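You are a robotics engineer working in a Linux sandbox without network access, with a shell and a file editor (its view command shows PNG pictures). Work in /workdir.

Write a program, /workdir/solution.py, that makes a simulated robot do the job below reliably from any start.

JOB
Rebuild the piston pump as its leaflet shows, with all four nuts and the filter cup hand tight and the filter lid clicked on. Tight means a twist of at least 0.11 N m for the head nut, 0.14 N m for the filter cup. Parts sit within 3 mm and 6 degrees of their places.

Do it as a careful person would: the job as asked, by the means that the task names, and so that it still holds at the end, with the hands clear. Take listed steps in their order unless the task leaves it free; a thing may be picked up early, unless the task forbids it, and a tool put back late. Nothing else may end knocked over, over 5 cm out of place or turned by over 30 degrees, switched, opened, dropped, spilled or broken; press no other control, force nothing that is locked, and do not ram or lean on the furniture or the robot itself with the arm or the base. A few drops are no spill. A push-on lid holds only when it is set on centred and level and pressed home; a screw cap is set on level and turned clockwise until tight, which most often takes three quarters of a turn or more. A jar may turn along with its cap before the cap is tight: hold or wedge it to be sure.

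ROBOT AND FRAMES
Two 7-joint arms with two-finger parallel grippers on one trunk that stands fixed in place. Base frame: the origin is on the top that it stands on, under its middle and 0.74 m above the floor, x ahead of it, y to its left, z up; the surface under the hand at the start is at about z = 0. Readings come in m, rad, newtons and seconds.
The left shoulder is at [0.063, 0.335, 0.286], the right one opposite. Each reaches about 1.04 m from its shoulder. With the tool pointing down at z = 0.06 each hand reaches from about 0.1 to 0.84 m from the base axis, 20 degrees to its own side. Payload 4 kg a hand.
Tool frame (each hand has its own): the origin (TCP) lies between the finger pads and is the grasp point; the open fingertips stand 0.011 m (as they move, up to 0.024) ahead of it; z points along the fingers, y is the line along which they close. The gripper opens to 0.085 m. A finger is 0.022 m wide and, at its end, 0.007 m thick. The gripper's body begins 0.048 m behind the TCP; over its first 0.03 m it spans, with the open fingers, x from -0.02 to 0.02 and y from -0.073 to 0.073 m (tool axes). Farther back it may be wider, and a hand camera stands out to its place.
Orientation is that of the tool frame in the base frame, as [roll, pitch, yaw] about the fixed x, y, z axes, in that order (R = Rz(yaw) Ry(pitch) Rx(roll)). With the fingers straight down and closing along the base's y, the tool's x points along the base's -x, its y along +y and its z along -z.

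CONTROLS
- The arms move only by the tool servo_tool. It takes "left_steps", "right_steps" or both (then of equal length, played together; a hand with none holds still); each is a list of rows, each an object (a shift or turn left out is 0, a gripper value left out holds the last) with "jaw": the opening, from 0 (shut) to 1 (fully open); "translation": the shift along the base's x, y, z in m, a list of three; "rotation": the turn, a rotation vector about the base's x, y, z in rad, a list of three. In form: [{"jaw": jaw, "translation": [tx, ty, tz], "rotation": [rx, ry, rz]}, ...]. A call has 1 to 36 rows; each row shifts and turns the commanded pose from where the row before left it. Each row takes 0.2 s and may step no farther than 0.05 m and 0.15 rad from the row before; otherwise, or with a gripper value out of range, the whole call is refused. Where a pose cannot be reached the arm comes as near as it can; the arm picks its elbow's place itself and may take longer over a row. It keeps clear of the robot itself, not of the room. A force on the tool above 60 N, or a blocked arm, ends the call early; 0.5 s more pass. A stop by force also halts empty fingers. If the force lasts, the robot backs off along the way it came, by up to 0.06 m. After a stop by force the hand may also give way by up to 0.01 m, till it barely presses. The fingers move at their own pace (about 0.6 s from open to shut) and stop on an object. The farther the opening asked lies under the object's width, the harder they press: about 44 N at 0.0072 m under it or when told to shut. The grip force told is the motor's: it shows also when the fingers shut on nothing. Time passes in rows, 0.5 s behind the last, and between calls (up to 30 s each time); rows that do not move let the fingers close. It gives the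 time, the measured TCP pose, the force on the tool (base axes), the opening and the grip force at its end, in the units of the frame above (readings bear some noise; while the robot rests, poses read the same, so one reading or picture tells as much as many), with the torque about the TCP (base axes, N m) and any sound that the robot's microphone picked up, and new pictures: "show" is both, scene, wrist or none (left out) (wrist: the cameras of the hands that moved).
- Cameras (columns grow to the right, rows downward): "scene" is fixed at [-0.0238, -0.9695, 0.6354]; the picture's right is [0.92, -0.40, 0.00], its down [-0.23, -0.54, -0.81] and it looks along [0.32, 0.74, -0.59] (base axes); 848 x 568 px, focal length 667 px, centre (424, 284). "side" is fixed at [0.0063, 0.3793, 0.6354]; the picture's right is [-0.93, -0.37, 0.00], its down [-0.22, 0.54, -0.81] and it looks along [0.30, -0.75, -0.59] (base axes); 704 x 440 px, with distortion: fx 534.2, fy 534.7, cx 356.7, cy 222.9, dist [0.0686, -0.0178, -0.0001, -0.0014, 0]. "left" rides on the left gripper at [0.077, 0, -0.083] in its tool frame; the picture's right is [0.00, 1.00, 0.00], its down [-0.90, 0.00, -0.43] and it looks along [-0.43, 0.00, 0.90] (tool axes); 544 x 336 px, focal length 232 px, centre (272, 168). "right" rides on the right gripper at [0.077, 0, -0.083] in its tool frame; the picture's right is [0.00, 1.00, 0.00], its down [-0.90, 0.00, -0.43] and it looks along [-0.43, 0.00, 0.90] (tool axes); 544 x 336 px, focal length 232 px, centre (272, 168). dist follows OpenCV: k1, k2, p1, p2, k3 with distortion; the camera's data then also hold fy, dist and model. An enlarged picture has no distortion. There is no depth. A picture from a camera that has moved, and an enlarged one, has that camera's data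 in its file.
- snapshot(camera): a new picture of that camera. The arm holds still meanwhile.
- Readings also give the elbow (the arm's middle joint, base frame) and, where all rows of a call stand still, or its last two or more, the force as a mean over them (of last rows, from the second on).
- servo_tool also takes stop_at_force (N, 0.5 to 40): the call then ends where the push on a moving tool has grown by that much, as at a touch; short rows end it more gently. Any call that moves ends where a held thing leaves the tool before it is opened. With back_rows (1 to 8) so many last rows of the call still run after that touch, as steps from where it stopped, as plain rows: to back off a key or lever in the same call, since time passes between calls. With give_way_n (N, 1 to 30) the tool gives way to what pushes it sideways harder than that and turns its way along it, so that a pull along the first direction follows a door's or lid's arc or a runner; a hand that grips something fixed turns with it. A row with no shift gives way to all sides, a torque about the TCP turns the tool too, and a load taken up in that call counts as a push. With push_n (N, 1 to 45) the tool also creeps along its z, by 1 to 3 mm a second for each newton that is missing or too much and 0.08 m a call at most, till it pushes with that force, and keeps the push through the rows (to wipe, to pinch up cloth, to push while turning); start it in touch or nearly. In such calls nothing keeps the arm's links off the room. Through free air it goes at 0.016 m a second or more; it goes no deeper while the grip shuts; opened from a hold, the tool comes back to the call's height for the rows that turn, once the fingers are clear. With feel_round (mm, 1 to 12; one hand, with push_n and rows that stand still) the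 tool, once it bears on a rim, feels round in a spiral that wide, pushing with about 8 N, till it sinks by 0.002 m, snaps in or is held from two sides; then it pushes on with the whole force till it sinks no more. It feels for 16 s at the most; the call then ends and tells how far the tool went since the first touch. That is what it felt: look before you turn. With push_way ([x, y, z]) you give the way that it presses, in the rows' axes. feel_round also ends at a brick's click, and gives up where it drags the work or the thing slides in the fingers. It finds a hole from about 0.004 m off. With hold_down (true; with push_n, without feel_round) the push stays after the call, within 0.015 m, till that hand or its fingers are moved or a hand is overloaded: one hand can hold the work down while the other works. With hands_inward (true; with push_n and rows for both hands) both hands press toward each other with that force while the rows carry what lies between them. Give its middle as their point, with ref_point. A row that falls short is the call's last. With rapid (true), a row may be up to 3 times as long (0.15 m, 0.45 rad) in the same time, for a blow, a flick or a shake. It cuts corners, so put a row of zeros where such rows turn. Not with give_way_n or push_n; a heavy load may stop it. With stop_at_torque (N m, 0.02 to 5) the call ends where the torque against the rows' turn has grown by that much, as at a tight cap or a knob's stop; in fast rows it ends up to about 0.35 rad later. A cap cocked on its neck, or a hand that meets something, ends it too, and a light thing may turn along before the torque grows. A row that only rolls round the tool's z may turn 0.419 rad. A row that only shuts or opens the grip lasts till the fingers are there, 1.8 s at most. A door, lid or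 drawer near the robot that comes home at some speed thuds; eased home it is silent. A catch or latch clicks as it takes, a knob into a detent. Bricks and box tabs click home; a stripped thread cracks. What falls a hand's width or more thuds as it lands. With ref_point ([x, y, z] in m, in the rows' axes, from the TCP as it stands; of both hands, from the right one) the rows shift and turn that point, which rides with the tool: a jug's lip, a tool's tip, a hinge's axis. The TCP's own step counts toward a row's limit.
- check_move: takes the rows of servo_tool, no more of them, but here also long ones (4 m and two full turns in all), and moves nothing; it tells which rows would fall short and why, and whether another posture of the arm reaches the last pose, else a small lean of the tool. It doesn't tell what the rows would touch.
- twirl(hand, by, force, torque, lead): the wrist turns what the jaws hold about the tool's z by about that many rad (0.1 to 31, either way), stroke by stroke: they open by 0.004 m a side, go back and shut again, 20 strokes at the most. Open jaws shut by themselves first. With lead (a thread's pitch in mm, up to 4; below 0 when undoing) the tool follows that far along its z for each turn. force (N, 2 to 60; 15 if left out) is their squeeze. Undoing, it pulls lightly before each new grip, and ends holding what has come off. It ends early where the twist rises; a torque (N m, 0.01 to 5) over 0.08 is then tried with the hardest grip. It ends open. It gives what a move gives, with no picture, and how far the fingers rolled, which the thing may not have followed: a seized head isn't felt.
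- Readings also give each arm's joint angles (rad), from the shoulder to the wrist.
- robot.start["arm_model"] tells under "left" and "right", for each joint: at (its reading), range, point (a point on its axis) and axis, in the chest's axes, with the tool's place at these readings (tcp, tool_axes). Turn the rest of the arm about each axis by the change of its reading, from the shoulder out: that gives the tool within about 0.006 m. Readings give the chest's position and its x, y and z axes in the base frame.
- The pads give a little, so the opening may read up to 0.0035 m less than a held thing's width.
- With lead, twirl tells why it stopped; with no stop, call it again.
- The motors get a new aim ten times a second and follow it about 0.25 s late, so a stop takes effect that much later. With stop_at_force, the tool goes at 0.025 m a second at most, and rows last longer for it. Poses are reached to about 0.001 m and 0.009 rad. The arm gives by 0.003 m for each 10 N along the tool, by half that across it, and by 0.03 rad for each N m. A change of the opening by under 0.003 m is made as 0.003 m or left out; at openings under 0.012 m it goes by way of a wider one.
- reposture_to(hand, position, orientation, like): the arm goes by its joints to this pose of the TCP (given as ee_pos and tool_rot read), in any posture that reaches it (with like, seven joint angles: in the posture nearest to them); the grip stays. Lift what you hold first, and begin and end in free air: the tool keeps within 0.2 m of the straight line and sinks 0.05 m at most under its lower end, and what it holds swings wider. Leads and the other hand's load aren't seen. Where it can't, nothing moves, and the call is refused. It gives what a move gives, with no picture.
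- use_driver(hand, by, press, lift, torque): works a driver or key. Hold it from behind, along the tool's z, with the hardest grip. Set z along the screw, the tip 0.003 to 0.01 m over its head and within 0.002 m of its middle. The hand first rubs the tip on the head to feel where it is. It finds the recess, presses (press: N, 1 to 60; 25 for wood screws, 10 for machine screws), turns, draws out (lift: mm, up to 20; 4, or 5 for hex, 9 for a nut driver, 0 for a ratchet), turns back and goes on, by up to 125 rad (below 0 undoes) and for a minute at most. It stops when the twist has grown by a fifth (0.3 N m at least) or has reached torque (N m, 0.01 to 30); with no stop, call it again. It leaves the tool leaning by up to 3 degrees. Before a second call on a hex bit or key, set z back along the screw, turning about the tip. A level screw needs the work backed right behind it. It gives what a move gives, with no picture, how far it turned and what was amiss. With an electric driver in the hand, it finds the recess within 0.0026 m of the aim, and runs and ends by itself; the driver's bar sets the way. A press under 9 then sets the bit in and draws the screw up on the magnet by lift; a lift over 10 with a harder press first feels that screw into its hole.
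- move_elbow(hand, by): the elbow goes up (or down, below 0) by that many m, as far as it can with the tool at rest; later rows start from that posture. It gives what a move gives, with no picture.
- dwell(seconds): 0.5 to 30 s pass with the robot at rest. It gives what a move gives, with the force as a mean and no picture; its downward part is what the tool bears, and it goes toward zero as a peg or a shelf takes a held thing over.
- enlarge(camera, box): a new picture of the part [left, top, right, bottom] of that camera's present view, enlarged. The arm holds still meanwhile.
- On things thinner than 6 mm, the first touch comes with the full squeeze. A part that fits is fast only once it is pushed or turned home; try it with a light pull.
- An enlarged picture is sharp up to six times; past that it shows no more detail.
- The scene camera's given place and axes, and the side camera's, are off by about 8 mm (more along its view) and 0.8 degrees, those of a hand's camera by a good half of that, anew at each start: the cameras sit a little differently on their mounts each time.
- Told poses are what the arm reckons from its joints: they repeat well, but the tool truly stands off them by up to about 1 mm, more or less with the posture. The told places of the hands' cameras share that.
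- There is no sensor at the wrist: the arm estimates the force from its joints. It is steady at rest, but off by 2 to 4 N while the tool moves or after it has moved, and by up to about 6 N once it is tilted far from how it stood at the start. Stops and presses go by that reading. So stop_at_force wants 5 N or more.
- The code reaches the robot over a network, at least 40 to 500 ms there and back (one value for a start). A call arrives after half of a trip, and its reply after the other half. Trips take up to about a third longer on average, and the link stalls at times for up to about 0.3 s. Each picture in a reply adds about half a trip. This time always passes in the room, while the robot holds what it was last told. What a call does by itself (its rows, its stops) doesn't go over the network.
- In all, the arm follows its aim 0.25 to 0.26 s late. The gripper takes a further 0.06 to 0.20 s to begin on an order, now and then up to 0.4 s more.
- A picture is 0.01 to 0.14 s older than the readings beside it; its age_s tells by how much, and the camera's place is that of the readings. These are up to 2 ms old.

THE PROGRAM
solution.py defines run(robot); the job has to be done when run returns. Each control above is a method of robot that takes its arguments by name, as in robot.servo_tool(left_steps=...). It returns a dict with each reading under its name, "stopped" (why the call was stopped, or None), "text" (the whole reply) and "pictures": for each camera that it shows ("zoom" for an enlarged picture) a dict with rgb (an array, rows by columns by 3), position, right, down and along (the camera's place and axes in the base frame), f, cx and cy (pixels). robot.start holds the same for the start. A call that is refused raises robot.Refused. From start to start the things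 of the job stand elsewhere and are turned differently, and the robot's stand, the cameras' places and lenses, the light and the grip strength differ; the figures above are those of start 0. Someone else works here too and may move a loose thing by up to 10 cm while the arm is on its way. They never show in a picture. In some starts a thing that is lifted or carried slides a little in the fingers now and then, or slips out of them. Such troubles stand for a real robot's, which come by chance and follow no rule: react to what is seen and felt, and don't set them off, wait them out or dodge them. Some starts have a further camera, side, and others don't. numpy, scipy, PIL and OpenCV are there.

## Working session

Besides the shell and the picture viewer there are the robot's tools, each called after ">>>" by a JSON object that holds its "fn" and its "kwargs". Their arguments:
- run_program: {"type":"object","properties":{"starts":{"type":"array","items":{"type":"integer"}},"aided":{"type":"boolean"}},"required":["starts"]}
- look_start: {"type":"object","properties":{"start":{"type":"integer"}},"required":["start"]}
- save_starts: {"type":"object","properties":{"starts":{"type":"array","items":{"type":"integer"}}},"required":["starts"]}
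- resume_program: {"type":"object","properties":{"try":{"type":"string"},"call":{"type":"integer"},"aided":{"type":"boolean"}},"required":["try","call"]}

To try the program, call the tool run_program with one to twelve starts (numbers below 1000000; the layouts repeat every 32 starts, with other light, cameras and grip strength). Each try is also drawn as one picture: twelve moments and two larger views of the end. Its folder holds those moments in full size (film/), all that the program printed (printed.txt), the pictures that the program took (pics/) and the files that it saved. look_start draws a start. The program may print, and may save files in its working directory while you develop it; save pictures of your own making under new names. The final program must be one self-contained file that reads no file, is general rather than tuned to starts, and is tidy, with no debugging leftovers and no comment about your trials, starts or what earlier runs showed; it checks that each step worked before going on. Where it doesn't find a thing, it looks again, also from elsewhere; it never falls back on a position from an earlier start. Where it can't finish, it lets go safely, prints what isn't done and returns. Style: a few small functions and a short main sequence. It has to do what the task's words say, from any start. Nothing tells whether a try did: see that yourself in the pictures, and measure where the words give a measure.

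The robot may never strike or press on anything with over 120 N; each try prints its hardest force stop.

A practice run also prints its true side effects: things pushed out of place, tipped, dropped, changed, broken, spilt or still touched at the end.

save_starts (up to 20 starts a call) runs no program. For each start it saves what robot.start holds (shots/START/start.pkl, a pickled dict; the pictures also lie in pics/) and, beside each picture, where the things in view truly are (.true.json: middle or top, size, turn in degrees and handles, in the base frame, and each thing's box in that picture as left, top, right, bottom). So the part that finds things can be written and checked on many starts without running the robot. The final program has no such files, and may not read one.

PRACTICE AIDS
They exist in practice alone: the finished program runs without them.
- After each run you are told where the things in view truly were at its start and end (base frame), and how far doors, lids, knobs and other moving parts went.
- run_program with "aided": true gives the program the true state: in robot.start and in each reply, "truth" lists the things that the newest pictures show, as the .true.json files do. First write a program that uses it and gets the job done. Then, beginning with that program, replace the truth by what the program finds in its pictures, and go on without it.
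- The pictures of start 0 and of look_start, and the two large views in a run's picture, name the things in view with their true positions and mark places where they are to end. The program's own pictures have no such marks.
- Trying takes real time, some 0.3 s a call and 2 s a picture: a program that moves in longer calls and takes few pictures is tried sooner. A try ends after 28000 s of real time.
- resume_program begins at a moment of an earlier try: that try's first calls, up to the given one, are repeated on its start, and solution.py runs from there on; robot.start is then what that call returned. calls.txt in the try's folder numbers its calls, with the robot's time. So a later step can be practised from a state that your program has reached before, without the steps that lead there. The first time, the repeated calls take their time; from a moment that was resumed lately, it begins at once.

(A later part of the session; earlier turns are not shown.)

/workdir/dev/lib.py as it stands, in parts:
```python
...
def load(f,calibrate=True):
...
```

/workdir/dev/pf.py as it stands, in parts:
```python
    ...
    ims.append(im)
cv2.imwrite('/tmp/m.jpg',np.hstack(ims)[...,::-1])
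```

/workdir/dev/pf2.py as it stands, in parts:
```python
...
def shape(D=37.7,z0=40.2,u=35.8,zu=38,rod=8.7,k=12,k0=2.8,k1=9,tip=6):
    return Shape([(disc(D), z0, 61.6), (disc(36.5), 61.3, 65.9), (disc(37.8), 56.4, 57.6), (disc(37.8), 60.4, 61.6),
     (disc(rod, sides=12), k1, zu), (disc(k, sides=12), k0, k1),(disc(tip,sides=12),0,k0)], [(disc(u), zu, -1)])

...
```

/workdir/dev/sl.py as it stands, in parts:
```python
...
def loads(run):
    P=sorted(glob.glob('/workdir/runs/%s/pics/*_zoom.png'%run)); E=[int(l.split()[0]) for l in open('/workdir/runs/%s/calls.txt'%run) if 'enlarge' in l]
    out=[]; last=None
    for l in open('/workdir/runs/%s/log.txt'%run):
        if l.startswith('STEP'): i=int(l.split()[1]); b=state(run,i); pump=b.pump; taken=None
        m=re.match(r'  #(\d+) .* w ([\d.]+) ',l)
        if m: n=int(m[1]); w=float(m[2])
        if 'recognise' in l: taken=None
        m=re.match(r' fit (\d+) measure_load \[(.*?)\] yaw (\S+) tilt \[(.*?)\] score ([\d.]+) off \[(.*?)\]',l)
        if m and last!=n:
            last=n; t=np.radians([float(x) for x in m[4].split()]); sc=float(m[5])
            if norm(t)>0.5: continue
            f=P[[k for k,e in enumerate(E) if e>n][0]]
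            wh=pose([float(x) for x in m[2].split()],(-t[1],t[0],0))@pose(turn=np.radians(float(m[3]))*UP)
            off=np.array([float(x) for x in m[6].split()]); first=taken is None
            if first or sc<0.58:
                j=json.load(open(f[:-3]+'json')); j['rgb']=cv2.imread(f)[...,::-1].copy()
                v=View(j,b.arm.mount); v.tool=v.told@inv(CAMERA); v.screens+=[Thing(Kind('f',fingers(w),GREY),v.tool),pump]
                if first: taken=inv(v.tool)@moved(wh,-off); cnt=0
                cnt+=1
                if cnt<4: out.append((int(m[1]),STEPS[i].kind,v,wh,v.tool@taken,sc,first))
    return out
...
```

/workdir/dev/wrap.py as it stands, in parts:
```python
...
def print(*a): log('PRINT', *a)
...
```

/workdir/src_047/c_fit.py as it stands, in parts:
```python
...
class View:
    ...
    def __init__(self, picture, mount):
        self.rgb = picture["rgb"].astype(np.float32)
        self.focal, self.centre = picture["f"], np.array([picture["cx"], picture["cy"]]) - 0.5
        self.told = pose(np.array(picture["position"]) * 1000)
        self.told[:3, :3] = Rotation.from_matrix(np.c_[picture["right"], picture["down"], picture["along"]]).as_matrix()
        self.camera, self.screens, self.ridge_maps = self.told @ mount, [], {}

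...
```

```bash
cd /workdir; ls runs/048_start1007/film; awk '$2>140 && $2<185' runs/048_start1007/calls.txt | tr '\n' ';'; python - <<'EOF'
import cv2,glob,numpy as np,json
d='/workdir/runs/048_start1007/'
E=[(int(l.split()[0]),float(l.split()[1])) for l in open(d+'calls.txt') if 'enlarge' in l]
P=sorted(glob.glob(d+'pics/*_zoom.png'))
sel=[(e,p) for e,p in zip(E,P) if 145<e[1]<175]
ims=[]
for e,p in sel:
    im=cv2.resize(cv2.imread(p),(400,247)); cv2.putText(im,str(e),(4,14),0,.5,(0,255,255)); ims.append(im)
F=sorted(glob.glob(d+'film/*'))
for f in F[3:6]:
    im=cv2.imread(f); h,w=im.shape[:2]; ims.append(cv2.resize(im[int(h*.5):int(h*.95),int(w*.15):int(w*.65)],(400,247)))
while len(ims)%3: ims.append(ims[0]*0)
cv2.imwrite('/tmp/m.jpg',np.vstack([np.hstack(ims[i:i+3]) for i in range(0,len(ims),3)]))
EOF
```

```text
00_0s.png
01_36s.png
02_96s.png
03_138s.png
04_194s.png
05_297s.png
06_483s.png
07_677s.png
08_883s.png
09_1041s.png
10_1221s.png
11_1402s.png
86 140.1 s enlarge;87 141.1 s servo_tool;88 143.6 s servo_tool;89 145.1 s servo_tool;90 145.2 s enlarge;91 146.7 s servo_tool;92 147.6 s servo_tool;93 147.7 s enlarge;94 148.5 s check_move;95 151.2 s servo_tool;96 154.9 s servo_tool;97 155.0 s enlarge;98 155.8 s check_move;99 157.9 s servo_tool;100 159.8 s servo_tool;101 161.2 s servo_tool;102 161.4 s enlarge;103 162.9 s servo_tool;104 163.1 s check_move;105 164.7 s servo_tool;106 167.2 s servo_tool;107 168.6 s servo_tool;108 173.3 s servo_tool;109 173.5 s enlarge;110 175.2 s servo_tool;111 175.4 s enlarge;112 178.2 s servo_tool;113 178.3 s enlarge;114 181.2 s servo_tool;115 181.4 s enlarge;116 183.7 s servo_tool;117 183.9 s enlarge;
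```

View /tmp/m.jpg

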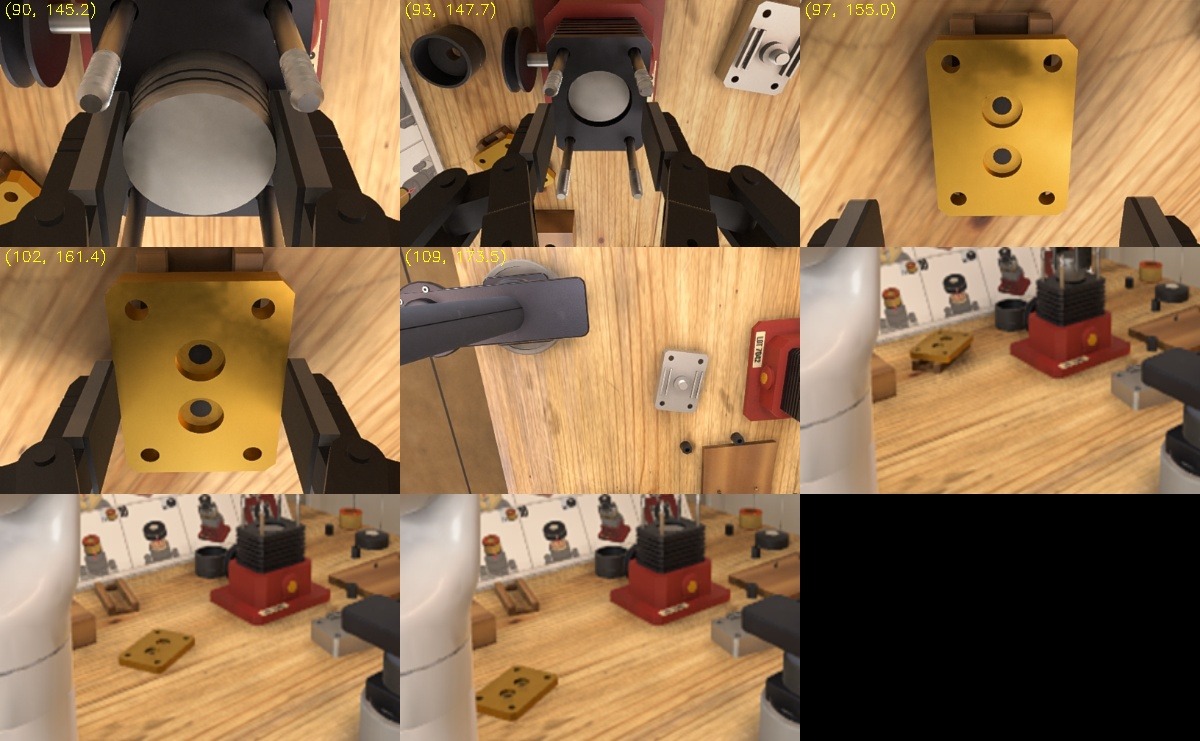

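```bash
cd /workdir; cmp solution.py final_048.py && echo same
```

```text
same
```

>>> {"fn": "run_program", "kwargs": {"starts": [1012,1013,1014,1015,1016,1017,1018,1019,1020,1021,1022,1023]}}

```text
start 1012: the program ran to its end; ended at 1525 s after 804 calls; force stops 0; side effects: none; picture: runs/051_start1012/film.png
truly, at the start (base frame, m): finned cylinder middle [0.185, -0.444, 0.022], turned 148.0 degrees; piston middle [0.477, -0.105, 0.033], turned 139.0 degrees; valve plate middle [0.353, -0.235, 0.016], turned -94.0 degrees; disc valve middle [0.441, -0.338, 0.008], turned 163.0 degrees; disc valve middle [0.457, -0.372, 0.008], turned -121.0 degrees; cylinder head middle [0.255, -0.193, 0.018], turned 114.0 degrees; pleated filter middle [0.085, -0.601, 0.013], turned 66.0 degrees; head nut middle [0.26, -0.633, 0.019], turned 139.0 degrees; head nut middle [0.356, -0.552, 0.008], turned 112.0 degrees; head nut middle [0.145, -0.66, 0.008], turned 146.0 degrees; head nut middle [0.135, -0.54, 0.008], turned -162.0 degrees; filter cup middle [0.454, -0.551, 0.015], turned -168.0 degrees; filter lid middle [0.458, -0.696, 0.009], turned -93.0 degrees; pressure plate middle [0.405, 0.038, 0.024], turned -104.0 degrees; piston block middle [0.395, -0.143, 0.016], turned -90.0 degrees; spring bolt middle [0.298, -0.046, 0.018], turned -90.0 degrees
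truly, at the end (base frame, m): finned cylinder middle [0.33, -0.405, 0.072], turned 90.0 degrees; piston middle [0.33, -0.405, 0.057], turned -170.0 degrees; valve plate middle [0.331, -0.405, 0.098], turned -90.0 degrees; disc valve middle [0.331, -0.416, 0.106], turned 159.0 degrees; disc valve middle [0.331, -0.393, 0.106], turned -121.0 degrees; cylinder head middle [0.331, -0.405, 0.119], turned 90.0 degrees; pleated filter middle [0.33, -0.405, 0.152], turned 107.0 degrees; head nut middle [0.311, -0.375, 0.13], turned 98.0 degrees; head nut middle [0.349, -0.375, 0.13], turned 34.0 degrees; head nut middle [0.311, -0.435, 0.13], turned 90.0 degrees; head nut middle [0.349, -0.435, 0.13], turned 159.0 degrees; filter cup middle [0.331, -0.405, 0.143], turned 151.0 degrees; filter lid middle [0.331, -0.405, 0.162], turned -64.0 degrees; pump crankcase middle [0.338, -0.405, 0.067], turned -90.0 degrees; short plate rest middle [0.353, -0.235, 0.006], turned -94.0 degrees; pump leaflet middle [0.614, -0.387, 0.133], turned -90.0 degrees
Trouble: the finned cylinder left the fingers.
Trouble: the piston left the fingers.
Trouble: the piston is not where it was seen.

start 1013: the program ran to its end; ended at 1137 s after 660 calls; force stops 0; side effects: none; picture: runs/051_start1013/film.png
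truly, at the start (base frame, m): finned cylinder middle [0.191, 0.008, 0.022], turned -86.0 degrees; piston middle [0.49, 0.181, 0.033], turned -1.0 degrees; valve plate middle [0.431, 0.041, 0.016], turned -119.0 degrees; disc valve middle [0.404, -0.434, 0.008], turned 158.0 degrees; disc valve middle [0.46, -0.212, 0.008], turned 49.0 degrees; cylinder head middle [0.27, 0.096, 0.018], turned 96.0 degrees; pleated filter middle [0.216, -0.109, 0.013], turned 79.0 degrees; head nut middle [0.453, -0.426, 0.008], turned 60.0 degrees; head nut middle [0.326, -0.24, 0.008], turned -90.0 degrees; head nut middle [0.486, -0.437, 0.008], turned -91.0 degrees; head nut middle [0.486, -0.145, 0.008], turned -64.0 degrees; filter cup middle [0.386, -0.261, 0.015], turned -97.0 degrees; filter lid middle [0.015, -0.222, 0.009], turned -18.0 degrees; pump leaflet middle [0.614, -0.105, 0.133], turned -90.0 degrees; short plate rest middle [0.431, 0.041, 0.006], turned -119.0 degrees; pump crankcase middle [0.338, -0.105, 0.067], turned -90.0 degrees
truly, at the end (base frame, m): finned cylinder middle [0.33, -0.105, 0.072], turned -90.0 degrees; piston middle [0.33, -0.106, 0.057], turned -15.0 degrees; valve plate middle [0.117, 0.131, 0.004], turned -28.0 degrees; disc valve middle [0.404, -0.434, 0.008], turned 158.0 degrees; disc valve middle [0.46, -0.212, 0.008], turned 49.0 degrees; cylinder head middle [0.27, 0.096, 0.018], turned 96.0 degrees; pleated filter middle [0.216, -0.109, 0.013], turned 79.0 degrees; head nut middle [0.453, -0.426, 0.008], turned 60.0 degrees; head nut middle [0.326, -0.24, 0.008], turned -90.0 degrees; head nut middle [0.486, -0.437, 0.008], turned -91.0 degrees; head nut middle [0.486, -0.145, 0.008], turned -64.0 degrees; filter cup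 middle [0.386, -0.261, 0.015], turned -97.0 degrees; filter lid middle [0.015, -0.222, 0.009], turned -18.0 degrees; spring bolt middle [0.298, 0.254, 0.018], turned -90.0 degrees; spring bolt middle [0.298, 0.298, 0.018], turned -90.0 degrees; clutch drum middle [0.33, 0.65, 0.026], turned -90.0 degrees
Trouble: the valve plate could not be gripped.
Trouble: the valve plate does not go into its place.
Trouble: the valve plate is not where it was seen.
Trouble: the valve plate does not go into its place.
Trouble: the valve plate could not be gripped.
Trouble: the valve plate does not go into its place.
Trouble: the valve plate could not be gripped.
Stopped: the valve plate could not be fitted. Not done: valve plate, disc valve, disc valve, cylinder head, head nut, head nut, head nut, head nut, filter cup, pleated filter, filter lid.

start 1014: the program ran to its end; ended at 2304 s after 1436 calls; force stops 0; side effects: none; picture: runs/051_start1014/film.png
truly, at the start (base frame, m): finned cylinder middle [0.276, 0.076, 0.022], turned 70.0 degrees; piston middle [0.463, -0.04, 0.033], turned -4.0 degrees; valve plate middle [0.388, 0.026, 0.016], turned -91.0 degrees; disc valve middle [0.485, -0.389, 0.008], turned -23.0 degrees; disc valve middle [0.197, -0.065, 0.008], turned 141.0 degrees; cylinder head middle [0.129, 0.015, 0.018], turned 53.0 degrees; pleated filter middle [0.45, -0.292, 0.013], turned 5.0 degrees; head nut middle [0.158, -0.192, 0.008], turned -73.0 degrees; head nut middle [0.448, -0.1, 0.008], turned 59.0 degrees; head nut middle [0.2, -0.193, 0.008], turned 17.0 degrees; head nut middle [0.236, -0.188, 0.008], turned -116.0 degrees; filter cup middle [0.441, -0.221, 0.015], turned 62.0 degrees; filter lid middle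 [0.344, -0.406, 0.009], turned -177.0 degrees; pump leaflet middle [0.604, -0.092, 0.133], turned -88.0 degrees; short plate rest middle [0.388, 0.026, 0.006], turned -91.0 degrees; pump crankcase middle [0.338, -0.105, 0.067], turned -90.0 degrees
truly, at the end (base frame, m): finned cylinder middle [0.331, -0.105, 0.072], turned 90.0 degrees; piston middle [0.33, -0.105, 0.057], turned -11.0 degrees; valve plate middle [0.331, -0.106, 0.098], turned -90.0 degrees; disc valve middle [0.331, -0.117, 0.106], turned 14.0 degrees; disc valve middle [0.33, -0.094, 0.106], turned -10.0 degrees; cylinder head middle [0.331, -0.105, 0.12], turned 90.0 degrees; pleated filter middle [0.45, -0.292, 0.013], turned 5.0 degrees; head nut middle [0.171, 0.075, 0.008], turned -91.0 degrees; head nut middle [0.349, -0.135, 0.13], turned -28.0 degrees; head nut middle [0.167, 0.164, 0.007], turned -176.0 degrees; head nut middle [0.236, -0.188, 0.008], turned -116.0 degrees; filter cup middle [0.441, -0.221, 0.015], turned 62.0 degrees; filter lid middle [0.344, -0.406, 0.009], turned -177.0 degrees; clutch spring middle [0.222, 0.254, 0.028], turned -90.0 degrees; spring bolt middle [0.298, 0.254, 0.018], turned -90.0 degrees; clutch spring middle [0.222, 0.298, 0.028], turned -90.0 degrees
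Trouble: the piston left the fingers.
Trouble: the piston is not where it was seen.
Trouble: no piston was found.
Trouble: the disc valve does not go into its place.
Trouble: the disc valve does not go into its place.
Trouble: the disc valve does not go into its place.
Trouble: the disc valve does not go into its place.
Trouble: the disc valve does not go into its place.
Trouble: the head nut does not go into its place.
Trouble: the head nut does not go into its place.
Trouble: the head nut left the fingers.
Trouble: the head nut does not go into its place.
Trouble: the head nut does not go into its place.
Trouble: the head nut does not go into its place.
Trouble: the head nut left the fingers.
Trouble: the head nut does not go into its place.
Trouble: the head nut left the fingers.
Trouble: the head nut does not go into its place.
Stopped: the head nut could not be fitted. Not done: head nut, head nut, head nut, filter cup, pleated filter, filter lid.

start 1015: the program ran to its end; ended at 1135 s after 629 calls; force stops 0; side effects: none; picture: runs/051_start1015/film.png
truly, at the start (base frame, m): finned cylinder middle [0.191, 0.022, 0.022], turned -71.0 degrees; piston middle [0.378, 0.134, 0.033], turned -64.0 degrees; valve plate middle [0.364, -0.067, 0.016], turned -107.0 degrees; disc valve middle [0.234, -0.491, 0.008], turned 117.0 degrees; disc valve middle [0.264, -0.445, 0.019], turned 92.0 degrees; cylinder head middle [0.109, -0.189, 0.018], turned -135.0 degrees; pleated filter middle [0.396, -0.344, 0.013], turned 95.0 degrees; head nut middle [0.332, -0.383, 0.008], turned -42.0 degrees; head nut middle [0.465, -0.523, 0.008], turned 91.0 degrees; head nut middle [0.267, -0.088, 0.008], turned 64.0 degrees; head nut middle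 [0.166, -0.414, 0.008], turned 155.0 degrees; filter cup middle [0.096, -0.514, 0.015], turned -85.0 degrees; filter lid middle [0.215, -0.243, 0.009], turned 140.0 degrees; pump leaflet middle [0.614, -0.205, 0.133], turned -90.0 degrees; short plate rest middle [0.364, -0.067, 0.006], turned -107.0 degrees; pump crankcase middle [0.338, -0.205, 0.067], turned -90.0 degrees
truly, at the end (base frame, m): finned cylinder middle [0.331, -0.205, 0.072], turned -91.0 degrees; piston middle [0.331, -0.205, 0.057], turned -95.0 degrees; valve plate middle [0.33, -0.205, 0.098], turned -91.0 degrees; disc valve middle [0.331, -0.194, 0.106], turned 116.0 degrees; disc valve middle [0.331, -0.217, 0.106], turned 165.0 degrees; cylinder head middle [0.33, -0.205, 0.119], turned -90.0 degrees; pleated filter middle [0.33, -0.205, 0.152], turned 64.0 degrees; head nut middle [0.311, -0.235, 0.13], turned 23.0 degrees; head nut middle [0.349, -0.175, 0.13], turned 145.0 degrees; head nut middle [0.349, -0.235, 0.13], turned 29.0 degrees; head nut middle [0.311, -0.175, 0.13], turned -89.0 degrees; filter cup middle [0.33, -0.205, 0.143], turned 94.0 degrees; filter lid middle [0.33, -0.205, 0.162], turned 167.0 degrees; pump crankcase middle [0.338, -0.205, 0.067], turned -90.0 degrees; short plate rest middle [0.364, -0.067, 0.006], turned -107.0 degrees; pump leaflet middle [0.614, -0.205, 0.133], turned -90.0 degrees
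Trouble: the finned cylinder is not where it was seen.

start 1016: the program ran to its end; ended at 1392 s after 743 calls; force stops 0; side effects: none; picture: runs/051_start1016/film.png
truly, at the start (base frame, m): finned cylinder middle [0.124, -0.152, 0.022], turned 63.0 degrees; piston middle [0.532, 0.233, 0.033], turned 14.0 degrees; valve plate middle [0.307, 0.041, 0.016], turned -96.0 degrees; disc valve middle [0.276, -0.201, 0.008], turned 172.0 degrees; disc valve middle [0.446, -0.291, 0.008], turned 56.0 degrees; cylinder head middle [0.228, 0.15, 0.018], turned 177.0 degrees; pleated filter middle [0.416, -0.229, 0.013], turned -4.0 degrees; head nut middle [0.241, -0.343, 0.019], turned -85.0 degrees; head nut middle [0.234, -0.146, 0.008], turned -130.0 degrees; head nut middle [0.152, -0.379, 0.008], turned -7.0 degrees; head nut middle [0.375, -0.338, 0.008], turned 153.0 degrees; filter cup middle [0.414, 0.031, 0.015], turned -74.0 degrees; filter lid middle [0.444, -0.385, 0.009], turned 79.0 degrees; pump leaflet middle [0.596, -0.094, 0.133], turned -90.0 degrees; pump crankcase middle [0.338, -0.105, 0.067], turned -90.0 degrees; short plate rest middle [0.307, 0.041, 0.006], turned -96.0 degrees
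truly, at the end (base frame, m): finned cylinder middle [0.33, -0.105, 0.072], turned 90.0 degrees; piston middle [0.33, -0.105, 0.057], turned 43.0 degrees; valve plate middle [0.33, -0.104, 0.098], turned -90.0 degrees; disc valve middle [0.33, -0.115, 0.106], turned 153.0 degrees; disc valve middle [0.331, -0.093, 0.106], turned 81.0 degrees; cylinder head middle [0.33, -0.104, 0.119], turned 90.0 degrees; pleated filter middle [0.33, -0.105, 0.152], turned 117.0 degrees; head nut middle [0.349, -0.135, 0.13], turned -21.0 degrees; head nut middle [0.311, -0.135, 0.13], turned -148.0 degrees; head nut middle [0.311, -0.075, 0.13], turned 101.0 degrees; head nut middle [0.349, -0.075, 0.13], turned -144.0 degrees; filter cup middle [0.33, -0.104, 0.143], turned -98.0 degrees; filter lid middle [0.33, -0.104, 0.162], turned 123.0 degrees; pump crankcase middle [0.338, -0.105, 0.067], turned -90.0 degrees; short plate rest middle [0.308, 0.041, 0.006], turned -96.0 degrees; pump leaflet middle [0.596, -0.094, 0.133], turned -90.0 degrees
truly, parts that move: light switch rocker turns from -7 (shut) to 7 (open) degrees: 7 at the start, 7 to 7 on the way, 7 at the end
Trouble: the valve plate left the fingers.
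Trouble: the cylinder head is not where it was seen.
Trouble: the filter cup left the fingers.

start 1017: the program ran to its end; ended at 1294 s after 719 calls; force stops 0; side effects: none; picture: runs/051_start1017/film.png
truly, at the start (base frame, m): finned cylinder middle [0.471, 0.232, 0.022], turned -10.0 degrees; piston middle [0.41, -0.078, 0.033], turned 76.0 degrees; valve plate middle [0.379, 0.084, 0.016], turned -79.0 degrees; disc valve middle [0.192, -0.056, 0.008], turned -29.0 degrees; disc valve middle [0.183, -0.168, 0.019], turned -90.0 degrees; cylinder head middle [0.237, 0.198, 0.018], turned -12.0 degrees; pleated filter middle [0.311, -0.19, 0.013], turned -26.0 degrees; head nut middle [0.422, -0.336, 0.008], turned -89.0 degrees; head nut middle [0.136, -0.039, 0.008], turned 132.0 degrees; head nut middle [0.132, 0.036, 0.008], turned 3.0 degrees; head nut middle [0.206, -0.122, 0.008], turned -180.0 degrees; filter cup middle [0.103, -0.136, 0.015], turned 143.0 degrees; filter lid middle [0.356, -0.357, 0.009], turned -123.0 degrees; light switch rocker middle [0.686, -0.25, 0.453], turned to 7.0 degrees (shut -7.0, open 7.0); pump leaflet middle [0.558, -0.052, 0.133], turned -93.0 degrees; short plate rest middle [0.379, 0.084, 0.006], turned -79.0 degrees
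truly, at the end (base frame, m): finned cylinder middle [0.281, -0.055, 0.072], turned 90.0 degrees; piston middle [0.28, -0.055, 0.057], turned 93.0 degrees; valve plate middle [0.28, -0.054, 0.098], turned -90.0 degrees; disc valve middle [0.28, -0.065, 0.106], turned -104.0 degrees; disc valve middle [0.28, -0.043, 0.106], turned -88.0 degrees; cylinder head middle [0.28, -0.054, 0.119], turned -90.0 degrees; pleated filter middle [0.28, -0.055, 0.152], turned 94.0 degrees; head nut middle [0.261, -0.025, 0.13], turned -17.0 degrees; head nut middle [0.299, -0.085, 0.13], turned 101.0 degrees; head nut middle [0.299, -0.025, 0.13], turned 39.0 degrees; head nut middle [0.261, -0.085, 0.13], turned 34.0 degrees; filter cup middle [0.28, -0.054, 0.143], turned 162.0 degrees; filter lid middle [0.28, -0.054, 0.162], turned -58.0 degrees; pump crankcase middle [0.288, -0.055, 0.067], turned -90.0 degrees; short plate rest middle [0.379, 0.084, 0.006], turned -79.0 degrees; pump leaflet middle [0.558, -0.052, 0.133], turned -93.0 degrees
truly, parts that move: light switch rocker turns from -7 (shut) to 7 (open) degrees: 7 at the start, 7 to 7 on the way, 7 at the end
Trouble: the head nut left the fingers.
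Trouble: the head nut left the fingers.

start 1018: the program ran to its end; ended at 736 s after 295 calls; force stops 0; side effects: none; picture: runs/051_start1018/film.png
truly, at the start (base frame, m): finned cylinder middle [0.15, -0.207, 0.022], turned 43.0 degrees; piston middle [0.411, -0.286, 0.033], turned 119.0 degrees; valve plate middle [0.29, -0.231, 0.016], turned -54.0 degrees; disc valve middle [0.343, -0.526, 0.008], turned -66.0 degrees; disc valve middle [0.409, -0.633, 0.008], turned -159.0 degrees; cylinder head middle [0.112, -0.425, 0.018], turned 178.0 degrees; pleated filter middle [0.106, -0.632, 0.013], turned -127.0 degrees; head nut middle [0.456, -0.385, 0.008], turned 46.0 degrees; head nut middle [0.216, -0.365, 0.008], turned 45.0 degrees; head nut middle [0.365, -0.739, 0.008], turned 0.0 degrees; head nut middle [0.195, -0.439, 0.008], turned -96.0 degrees; filter cup middle [0.428, -0.573, 0.015], turned -176.0 degrees; filter lid middle [0.561, -0.693, 0.009], turned 2.0 degrees; pegged nut block middle [0.255, -0.595, 0.009], turned -90.0 degrees; spring bolt middle [0.298, -0.046, 0.018], turned -90.0 degrees; spring bolt middle [0.298, -0.002, 0.018], turned -90.0 degrees
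truly, at the end (base frame, m): finned cylinder middle [0.33, -0.404, 0.072], turned -90.0 degrees; piston middle [0.293, -0.312, 0.019], turned 73.0 degrees; valve plate middle [0.29, -0.231, 0.016], turned -54.0 degrees; disc valve middle [0.343, -0.526, 0.008], turned -66.0 degrees; disc valve middle [0.409, -0.633, 0.008], turned -159.0 degrees; cylinder head middle [0.112, -0.425, 0.018], turned 178.0 degrees; pleated filter middle [0.106, -0.632, 0.013], turned -127.0 degrees; head nut middle [0.456, -0.385, 0.008], turned 46.0 degrees; head nut middle [0.216, -0.365, 0.008], turned 45.0 degrees; head nut middle [0.365, -0.739, 0.008], turned 0.0 degrees; head nut middle [0.195, -0.439, 0.008], turned -96.0 degrees; filter cup middle [0.428, -0.573, 0.015], turned -176.0 degrees; filter lid middle [0.561, -0.693, 0.009], turned 2.0 degrees; pump crankcase middle [0.338, -0.405, 0.067], turned -90.0 degrees; pump leaflet middle [0.608, -0.413, 0.133], turned -90.0 degrees; short plate rest middle [0.29, -0.231, 0.006], turned -54.0 degrees
truly, parts that move: light switch rocker turns from -7 (shut) to 7 (open) degrees: 7 at the start, 7 to 7 on the way, 7 at the end
Trouble: the piston left the fingers.
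Trouble: the piston is not where it was seen.
Trouble: the hand finds no way to the place.
Trouble: no piston was found.
Trouble: no piston was found.
Trouble: no piston was found.
Trouble: the piston is not where it was seen.
Stopped: the piston could not be fitted. Not done: piston, valve plate, disc valve, disc valve, cylinder head, head nut, head nut, head nut, head nut, filter cup, pleated filter, filter lid.

start 1019: the program ran to its end; ended at 1311 s after 688 calls; force stops 0; side effects: none; picture: runs/051_start1019/film.png
truly, at the start (base frame, m): finned cylinder middle [0.142, 0.092, 0.022], turned 157.0 degrees; piston middle [0.192, 0.24, 0.033], turned 72.0 degrees; valve plate middle [0.373, 0.083, 0.016], turned -75.0 degrees; disc valve middle [0.136, 0.0, 0.008], turned 160.0 degrees; disc valve middle [0.141, -0.059, 0.008], turned -47.0 degrees; cylinder head middle [0.267, 0.092, 0.018], turned 125.0 degrees; pleated filter middle [0.405, -0.32, 0.013], turned -87.0 degrees; head nut middle [0.026, -0.189, 0.008], turned -49.0 degrees; head nut middle [0.182, -0.008, 0.008], turned -78.0 degrees; head nut middle [0.39, 0.008, 0.008], turned -143.0 degrees; head nut middle [0.243, -0.388, 0.008], turned -55.0 degrees; filter cup middle [0.4, -0.183, 0.015], turned 117.0 degrees; filter lid middle [0.481, -0.364, 0.009], turned 179.0 degrees; pump leaflet middle [0.561, -0.076, 0.133], turned -89.0 degrees; light switch rocker middle [0.686, -0.25, 0.453], turned to 7.0 degrees (shut -7.0, open 7.0); short plate rest middle [0.373, 0.083, 0.006], turned -75.0 degrees
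truly, at the end (base frame, m): finned cylinder middle [0.279, -0.054, 0.072], turned 90.0 degrees; piston middle [0.279, -0.054, 0.057], turned 40.0 degrees; valve plate middle [0.28, -0.054, 0.098], turned -90.0 degrees; disc valve middle [0.28, -0.066, 0.106], turned -138.0 degrees; disc valve middle [0.28, -0.042, 0.106], turned -53.0 degrees; cylinder head middle [0.28, -0.054, 0.119], turned 90.0 degrees; pleated filter middle [0.28, -0.055, 0.152], turned 50.0 degrees; head nut middle [0.299, -0.025, 0.13], turned 167.0 degrees; head nut middle [0.261, -0.085, 0.13], turned -104.0 degrees; head nut middle [0.299, -0.085, 0.13], turned -156.0 degrees; head nut middle [0.261, -0.025, 0.13], turned 25.0 degrees; filter cup middle [0.28, -0.054, 0.143], turned -164.0 degrees; filter lid middle [0.28, -0.054, 0.162], turned -104.0 degrees; pump crankcase middle [0.288, -0.055, 0.067], turned -90.0 degrees; short plate rest middle [0.373, 0.083, 0.006], turned -75.0 degrees; pump leaflet middle [0.561, -0.076, 0.133], turned -89.0 degrees
truly, parts that move: light switch rocker turns from -7 (shut) to 7 (open) degrees: 7 at the start, 7 to 7 on the way, 7 at the end
Trouble: the finned cylinder is not where it was seen.
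Trouble: the head nut could not be gripped.

start 1020: the program ran to its end; ended at 1282 s after 681 calls; force stops 0; side effects: none; picture: runs/051_start1020/film.png
truly, at the start (base frame, m): finned cylinder middle [0.233, -0.308, 0.022], turned -21.0 degrees; piston middle [0.104, -0.45, 0.033], turned -169.0 degrees; valve plate middle [0.358, -0.31, 0.016], turned -99.0 degrees; disc valve middle [0.412, -0.514, 0.008], turned 44.0 degrees; disc valve middle [0.441, -0.44, 0.008], turned 148.0 degrees; cylinder head middle [0.214, -0.185, 0.018], turned 31.0 degrees; pleated filter middle [0.098, -0.723, 0.013], turned -71.0 degrees; head nut middle [0.112, -0.638, 0.008], turned 26.0 degrees; head nut middle [0.379, -0.587, 0.008], turned -39.0 degrees; head nut middle [0.348, -0.71, 0.008], turned -73.0 degrees; head nut middle [0.347, -0.563, 0.008], turned 9.0 degrees; filter cup middle [0.08, -0.558, 0.015], turned -174.0 degrees; filter lid middle [0.458, -0.733, 0.009], turned 88.0 degrees; pegged nut block middle [0.205, -0.645, 0.009], turned -90.0 degrees; pressure plate middle [0.355, -0.012, 0.024], turned -104.0 degrees; long plate rest middle [0.355, 0.06, 0.006], turned -90.0 degrees
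truly, at the end (base frame, m): finned cylinder middle [0.28, -0.455, 0.072], turned 90.0 degrees; piston middle [0.28, -0.455, 0.057], turned 164.0 degrees; valve plate middle [0.28, -0.455, 0.098], turned -89.0 degrees; disc valve middle [0.279, -0.444, 0.106], turned 44.0 degrees; disc valve middle [0.28, -0.467, 0.106], turned 41.0 degrees; cylinder head middle [0.28, -0.455, 0.119], turned -89.0 degrees; pleated filter middle [0.281, -0.455, 0.152], turned -16.0 degrees; head nut middle [0.261, -0.425, 0.13], turned -17.0 degrees; head nut middle [0.299, -0.425, 0.13], turned -143.0 degrees; head nut middle [0.299, -0.485, 0.13], turned -80.0 degrees; head nut middle [0.261, -0.485, 0.13], turned -88.0 degrees; filter cup middle [0.28, -0.455, 0.143], turned -161.0 degrees; filter lid middle [0.28, -0.455, 0.162], turned 103.0 degrees; pump crankcase middle [0.288, -0.455, 0.067], turned -90.0 degrees; short plate rest middle [0.36, -0.311, 0.006], turned -96.0 degrees; pump leaflet middle [0.564, -0.455, 0.133], turned -90.0 degrees
Trouble: the finned cylinder left the fingers.
Trouble: the finned cylinder left the fingers.

start 1021: the program ran to its end; ended at 1380 s after 640 calls; force stops 0; side effects: none; picture: runs/051_start1021/film.png
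truly, at the start (base frame, m): finned cylinder middle [0.225, 0.175, 0.022], turned 87.0 degrees; piston middle [0.161, 0.032, 0.033], turned 94.0 degrees; valve plate middle [0.378, 0.098, 0.016], turned -95.0 degrees; disc valve middle [0.194, -0.306, 0.019], turned -178.0 degrees; disc valve middle [0.267, 0.103, 0.008], turned 46.0 degrees; cylinder head middle [0.108, -0.07, 0.018], turned -78.0 degrees; pleated filter middle [0.408, -0.049, 0.013], turned 125.0 degrees; head nut middle [0.231, -0.152, 0.008], turned 151.0 degrees; head nut middle [0.203, -0.274, 0.019], turned -73.0 degrees; head nut middle [0.193, -0.357, 0.008], turned 138.0 degrees; head nut middle [0.417, -0.157, 0.008], turned 125.0 degrees; filter cup middle [0.381, -0.238, 0.015], turned -68.0 degrees; filter lid middle [0.342, -0.339, 0.009], turned -148.0 degrees; pump leaflet middle [0.564, -0.055, 0.133], turned -90.0 degrees; pump crankcase middle [0.288, -0.055, 0.067], turned -90.0 degrees; short plate rest middle [0.378, 0.098, 0.006], turned -95.0 degrees
truly, at the end (base frame, m): finned cylinder middle [0.28, -0.054, 0.072], turned 90.0 degrees; piston middle [0.28, -0.054, 0.057], turned 66.0 degrees; valve plate middle [0.28, -0.054, 0.098], turned -90.0 degrees; disc valve middle [0.28, -0.042, 0.106], turned -119.0 degrees; disc valve middle [0.281, -0.065, 0.106], turned 33.0 degrees; cylinder head middle [0.28, -0.054, 0.119], turned -90.0 degrees; pleated filter middle [0.28, -0.054, 0.152], turned -144.0 degrees; head nut middle [0.299, -0.025, 0.13], turned 102.0 degrees; head nut middle [0.299, -0.085, 0.13], turned -43.0 degrees; head nut middle [0.261, -0.085, 0.13], turned -171.0 degrees; head nut middle [0.261, -0.025, 0.13], turned 77.0 degrees; filter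 cup middle [0.28, -0.054, 0.143], turned 16.0 degrees; filter lid middle [0.28, -0.054, 0.162], turned -90.0 degrees; pump crankcase middle [0.288, -0.055, 0.067], turned -90.0 degrees; short plate rest middle [0.378, 0.098, 0.006], turned -95.0 degrees; pump leaflet middle [0.564, -0.055, 0.133], turned -90.0 degrees

start 1022: the program ran to its end; ended at 1047 s after 561 calls; force stops 0; side effects: none; picture: runs/051_start1022/film.png
truly, at the start (base frame, m): finned cylinder middle [0.163, -0.15, 0.022], turned 71.0 degrees; piston middle [0.416, 0.1, 0.033], turned 86.0 degrees; valve plate middle [0.365, -0.045, 0.016], turned -78.0 degrees; disc valve middle [0.348, -0.38, 0.008], turned -19.0 degrees; disc valve middle [0.444, -0.043, 0.008], turned -84.0 degrees; cylinder head middle [0.21, 0.028, 0.018], turned 140.0 degrees; pleated filter middle [0.324, -0.321, 0.013], turned 101.0 degrees; head nut middle [0.287, -0.518, 0.008], turned -32.0 degrees; head nut middle [0.228, -0.295, 0.019], turned 96.0 degrees; head nut middle [0.433, -0.125, 0.008], turned -140.0 degrees; head nut middle [0.466, -0.192, 0.008], turned 124.0 degrees; filter cup middle [0.414, -0.418, 0.015], turned -129.0 degrees; filter lid middle [0.37, -0.5, 0.009], turned 87.0 degrees; pump leaflet middle [0.595, -0.234, 0.133], turned -88.0 degrees; piston block middle [0.43, 0.062, 0.016], turned -87.0 degrees; short plate rest middle [0.365, -0.045, 0.006], turned -78.0 degrees
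truly, at the end (base frame, m): finned cylinder middle [0.33, -0.205, 0.072], turned 90.0 degrees; piston middle [0.331, -0.205, 0.057], turned 56.0 degrees; valve plate middle [0.331, -0.205, 0.098], turned -90.0 degrees; disc valve middle [0.331, -0.216, 0.106], turned 4.0 degrees; disc valve middle [0.331, -0.193, 0.106], turned -83.0 degrees; cylinder head middle [0.331, -0.205, 0.119], turned 90.0 degrees; pleated filter middle [0.33, -0.205, 0.152], turned 56.0 degrees; head nut middle [0.311, -0.235, 0.13], turned 89.0 degrees; head nut middle [0.349, -0.175, 0.13], turned 151.0 degrees; head nut middle [0.349, -0.235, 0.13], turned -143.0 degrees; head nut middle [0.311, -0.175, 0.13], turned 36.0 degrees; filter cup middle [0.331, -0.205, 0.143], turned -15.0 degrees; filter lid middle [0.331, -0.205, 0.162], turned 133.0 degrees; pump crankcase middle [0.338, -0.205, 0.067], turned -90.0 degrees; pump leaflet middle [0.595, -0.234, 0.133], turned -88.0 degrees; short plate rest middle [0.365, -0.045, 0.006], turned -78.0 degrees

start 1023: the program ran to its end; ended at 1184 s after 560 calls; force stops 0; side effects: none; picture: runs/051_start1023/film.png
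truly, at the start (base frame, m): finned cylinder middle [0.409, -0.537, 0.022], turned 45.0 degrees; piston middle [0.213, -0.127, 0.033], turned 158.0 degrees; valve plate middle [0.41, -0.263, 0.016], turned -57.0 degrees; disc valve middle [0.445, -0.703, 0.008], turned -178.0 degrees; disc valve middle [0.144, -0.603, 0.008], turned -33.0 degrees; cylinder head middle [0.255, -0.269, 0.018], turned -152.0 degrees; pleated filter middle [0.391, -0.629, 0.013], turned 89.0 degrees; head nut middle [0.133, -0.51, 0.008], turned 23.0 degrees; head nut middle [0.482, -0.687, 0.008], turned 38.0 degrees; head nut middle [0.188, -0.361, 0.008], turned 41.0 degrees; head nut middle [0.155, -0.411, 0.008], turned -88.0 degrees; filter cup middle [0.217, -0.437, 0.015], turned -45.0 degrees; filter lid middle [0.39, -0.698, 0.009], turned -80.0 degrees; pegged nut block middle [0.255, -0.595, 0.009], turned -90.0 degrees; pressure plate middle [0.405, 0.038, 0.024], turned -104.0 degrees; piston block middle [0.395, -0.143, 0.016], turned -90.0 degrees
truly, at the end (base frame, m): finned cylinder middle [0.331, -0.405, 0.072], turned 90.0 degrees; piston middle [0.331, -0.404, 0.057], turned 78.0 degrees; valve plate middle [0.331, -0.405, 0.098], turned -90.0 degrees; disc valve middle [0.332, -0.393, 0.106], turned -91.0 degrees; cylinder head middle [0.331, -0.405, 0.119], turned 90.0 degrees; pleated filter middle [0.331, -0.405, 0.152], turned 74.0 degrees; head nut middle [0.349, -0.435, 0.13], turned -35.0 degrees; head nut middle [0.311, -0.375, 0.13], turned -33.0 degrees; head nut middle [0.311, -0.435, 0.13], turned -43.0 degrees; head nut middle [0.349, -0.375, 0.13], turned -101.0 degrees; filter cup middle [0.331, -0.405, 0.143], turned -85.0 degrees; filter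 lid middle [0.331, -0.405, 0.162], turned -50.0 degrees; pump crankcase middle [0.338, -0.405, 0.067], turned -90.0 degrees; pump leaflet middle [0.597, -0.377, 0.133], turned -95.0 degrees; short plate rest middle [0.41, -0.264, 0.006], turned -57.0 degrees; pegged nut block middle [0.255, -0.595, 0.009], turned -90.0 degrees
```

```bash
cd /workdir; cat > pp.py <<'EOF'
"""pp.py run from to [cols] [width] [every]: the close-ups of a run between two calls"""
import cv2,glob,numpy as np,json,sys
d=glob.glob('/workdir/runs/'+sys.argv[1].replace('_','_start'))[0]+'/'; a,b=int(sys.argv[2]),int(sys.argv[3])
cols,w,ev=([int(x) for x in sys.argv[4:]]+[4,330,1][len(sys.argv)-4:])
E=[(int(l.split()[0]),float(l.split()[1])) for l in open(d+'calls.txt') if 'enlarge' in l]
P=sorted(glob.glob(d+'pics/*_zoom.png'),key=lambda p:int(p.split('/')[-1].split('_')[0])); ims=[]
for e,p in zip(E[-len(P):],P):
    j=json.load(open(p[:-3]+'json'))
    if a<=e[0]<=b and (j['position'][2]<0.36 or ev<0):
        im=cv2.resize(cv2.imread(p),(w,w*336//544),interpolation=cv2.INTER_AREA); cv2.putText(im,'%d %.0fs z%.0f'%(*e,j['position'][2]*1e3),(4,14),0,.5,(0,255,255)); ims.append(im)
ims=ims[::abs(ev)]; print(len(ims))
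while len(ims)%cols: ims.append(ims[0]*0)
cv2.imwrite('/tmp/m.jpg',np.vstack([np.hstack(ims[i:i+cols]) for i in range(0,len(ims),cols)]))
EOF
python pp.py 051_1013 85 250 6 260
```

```text
40
```

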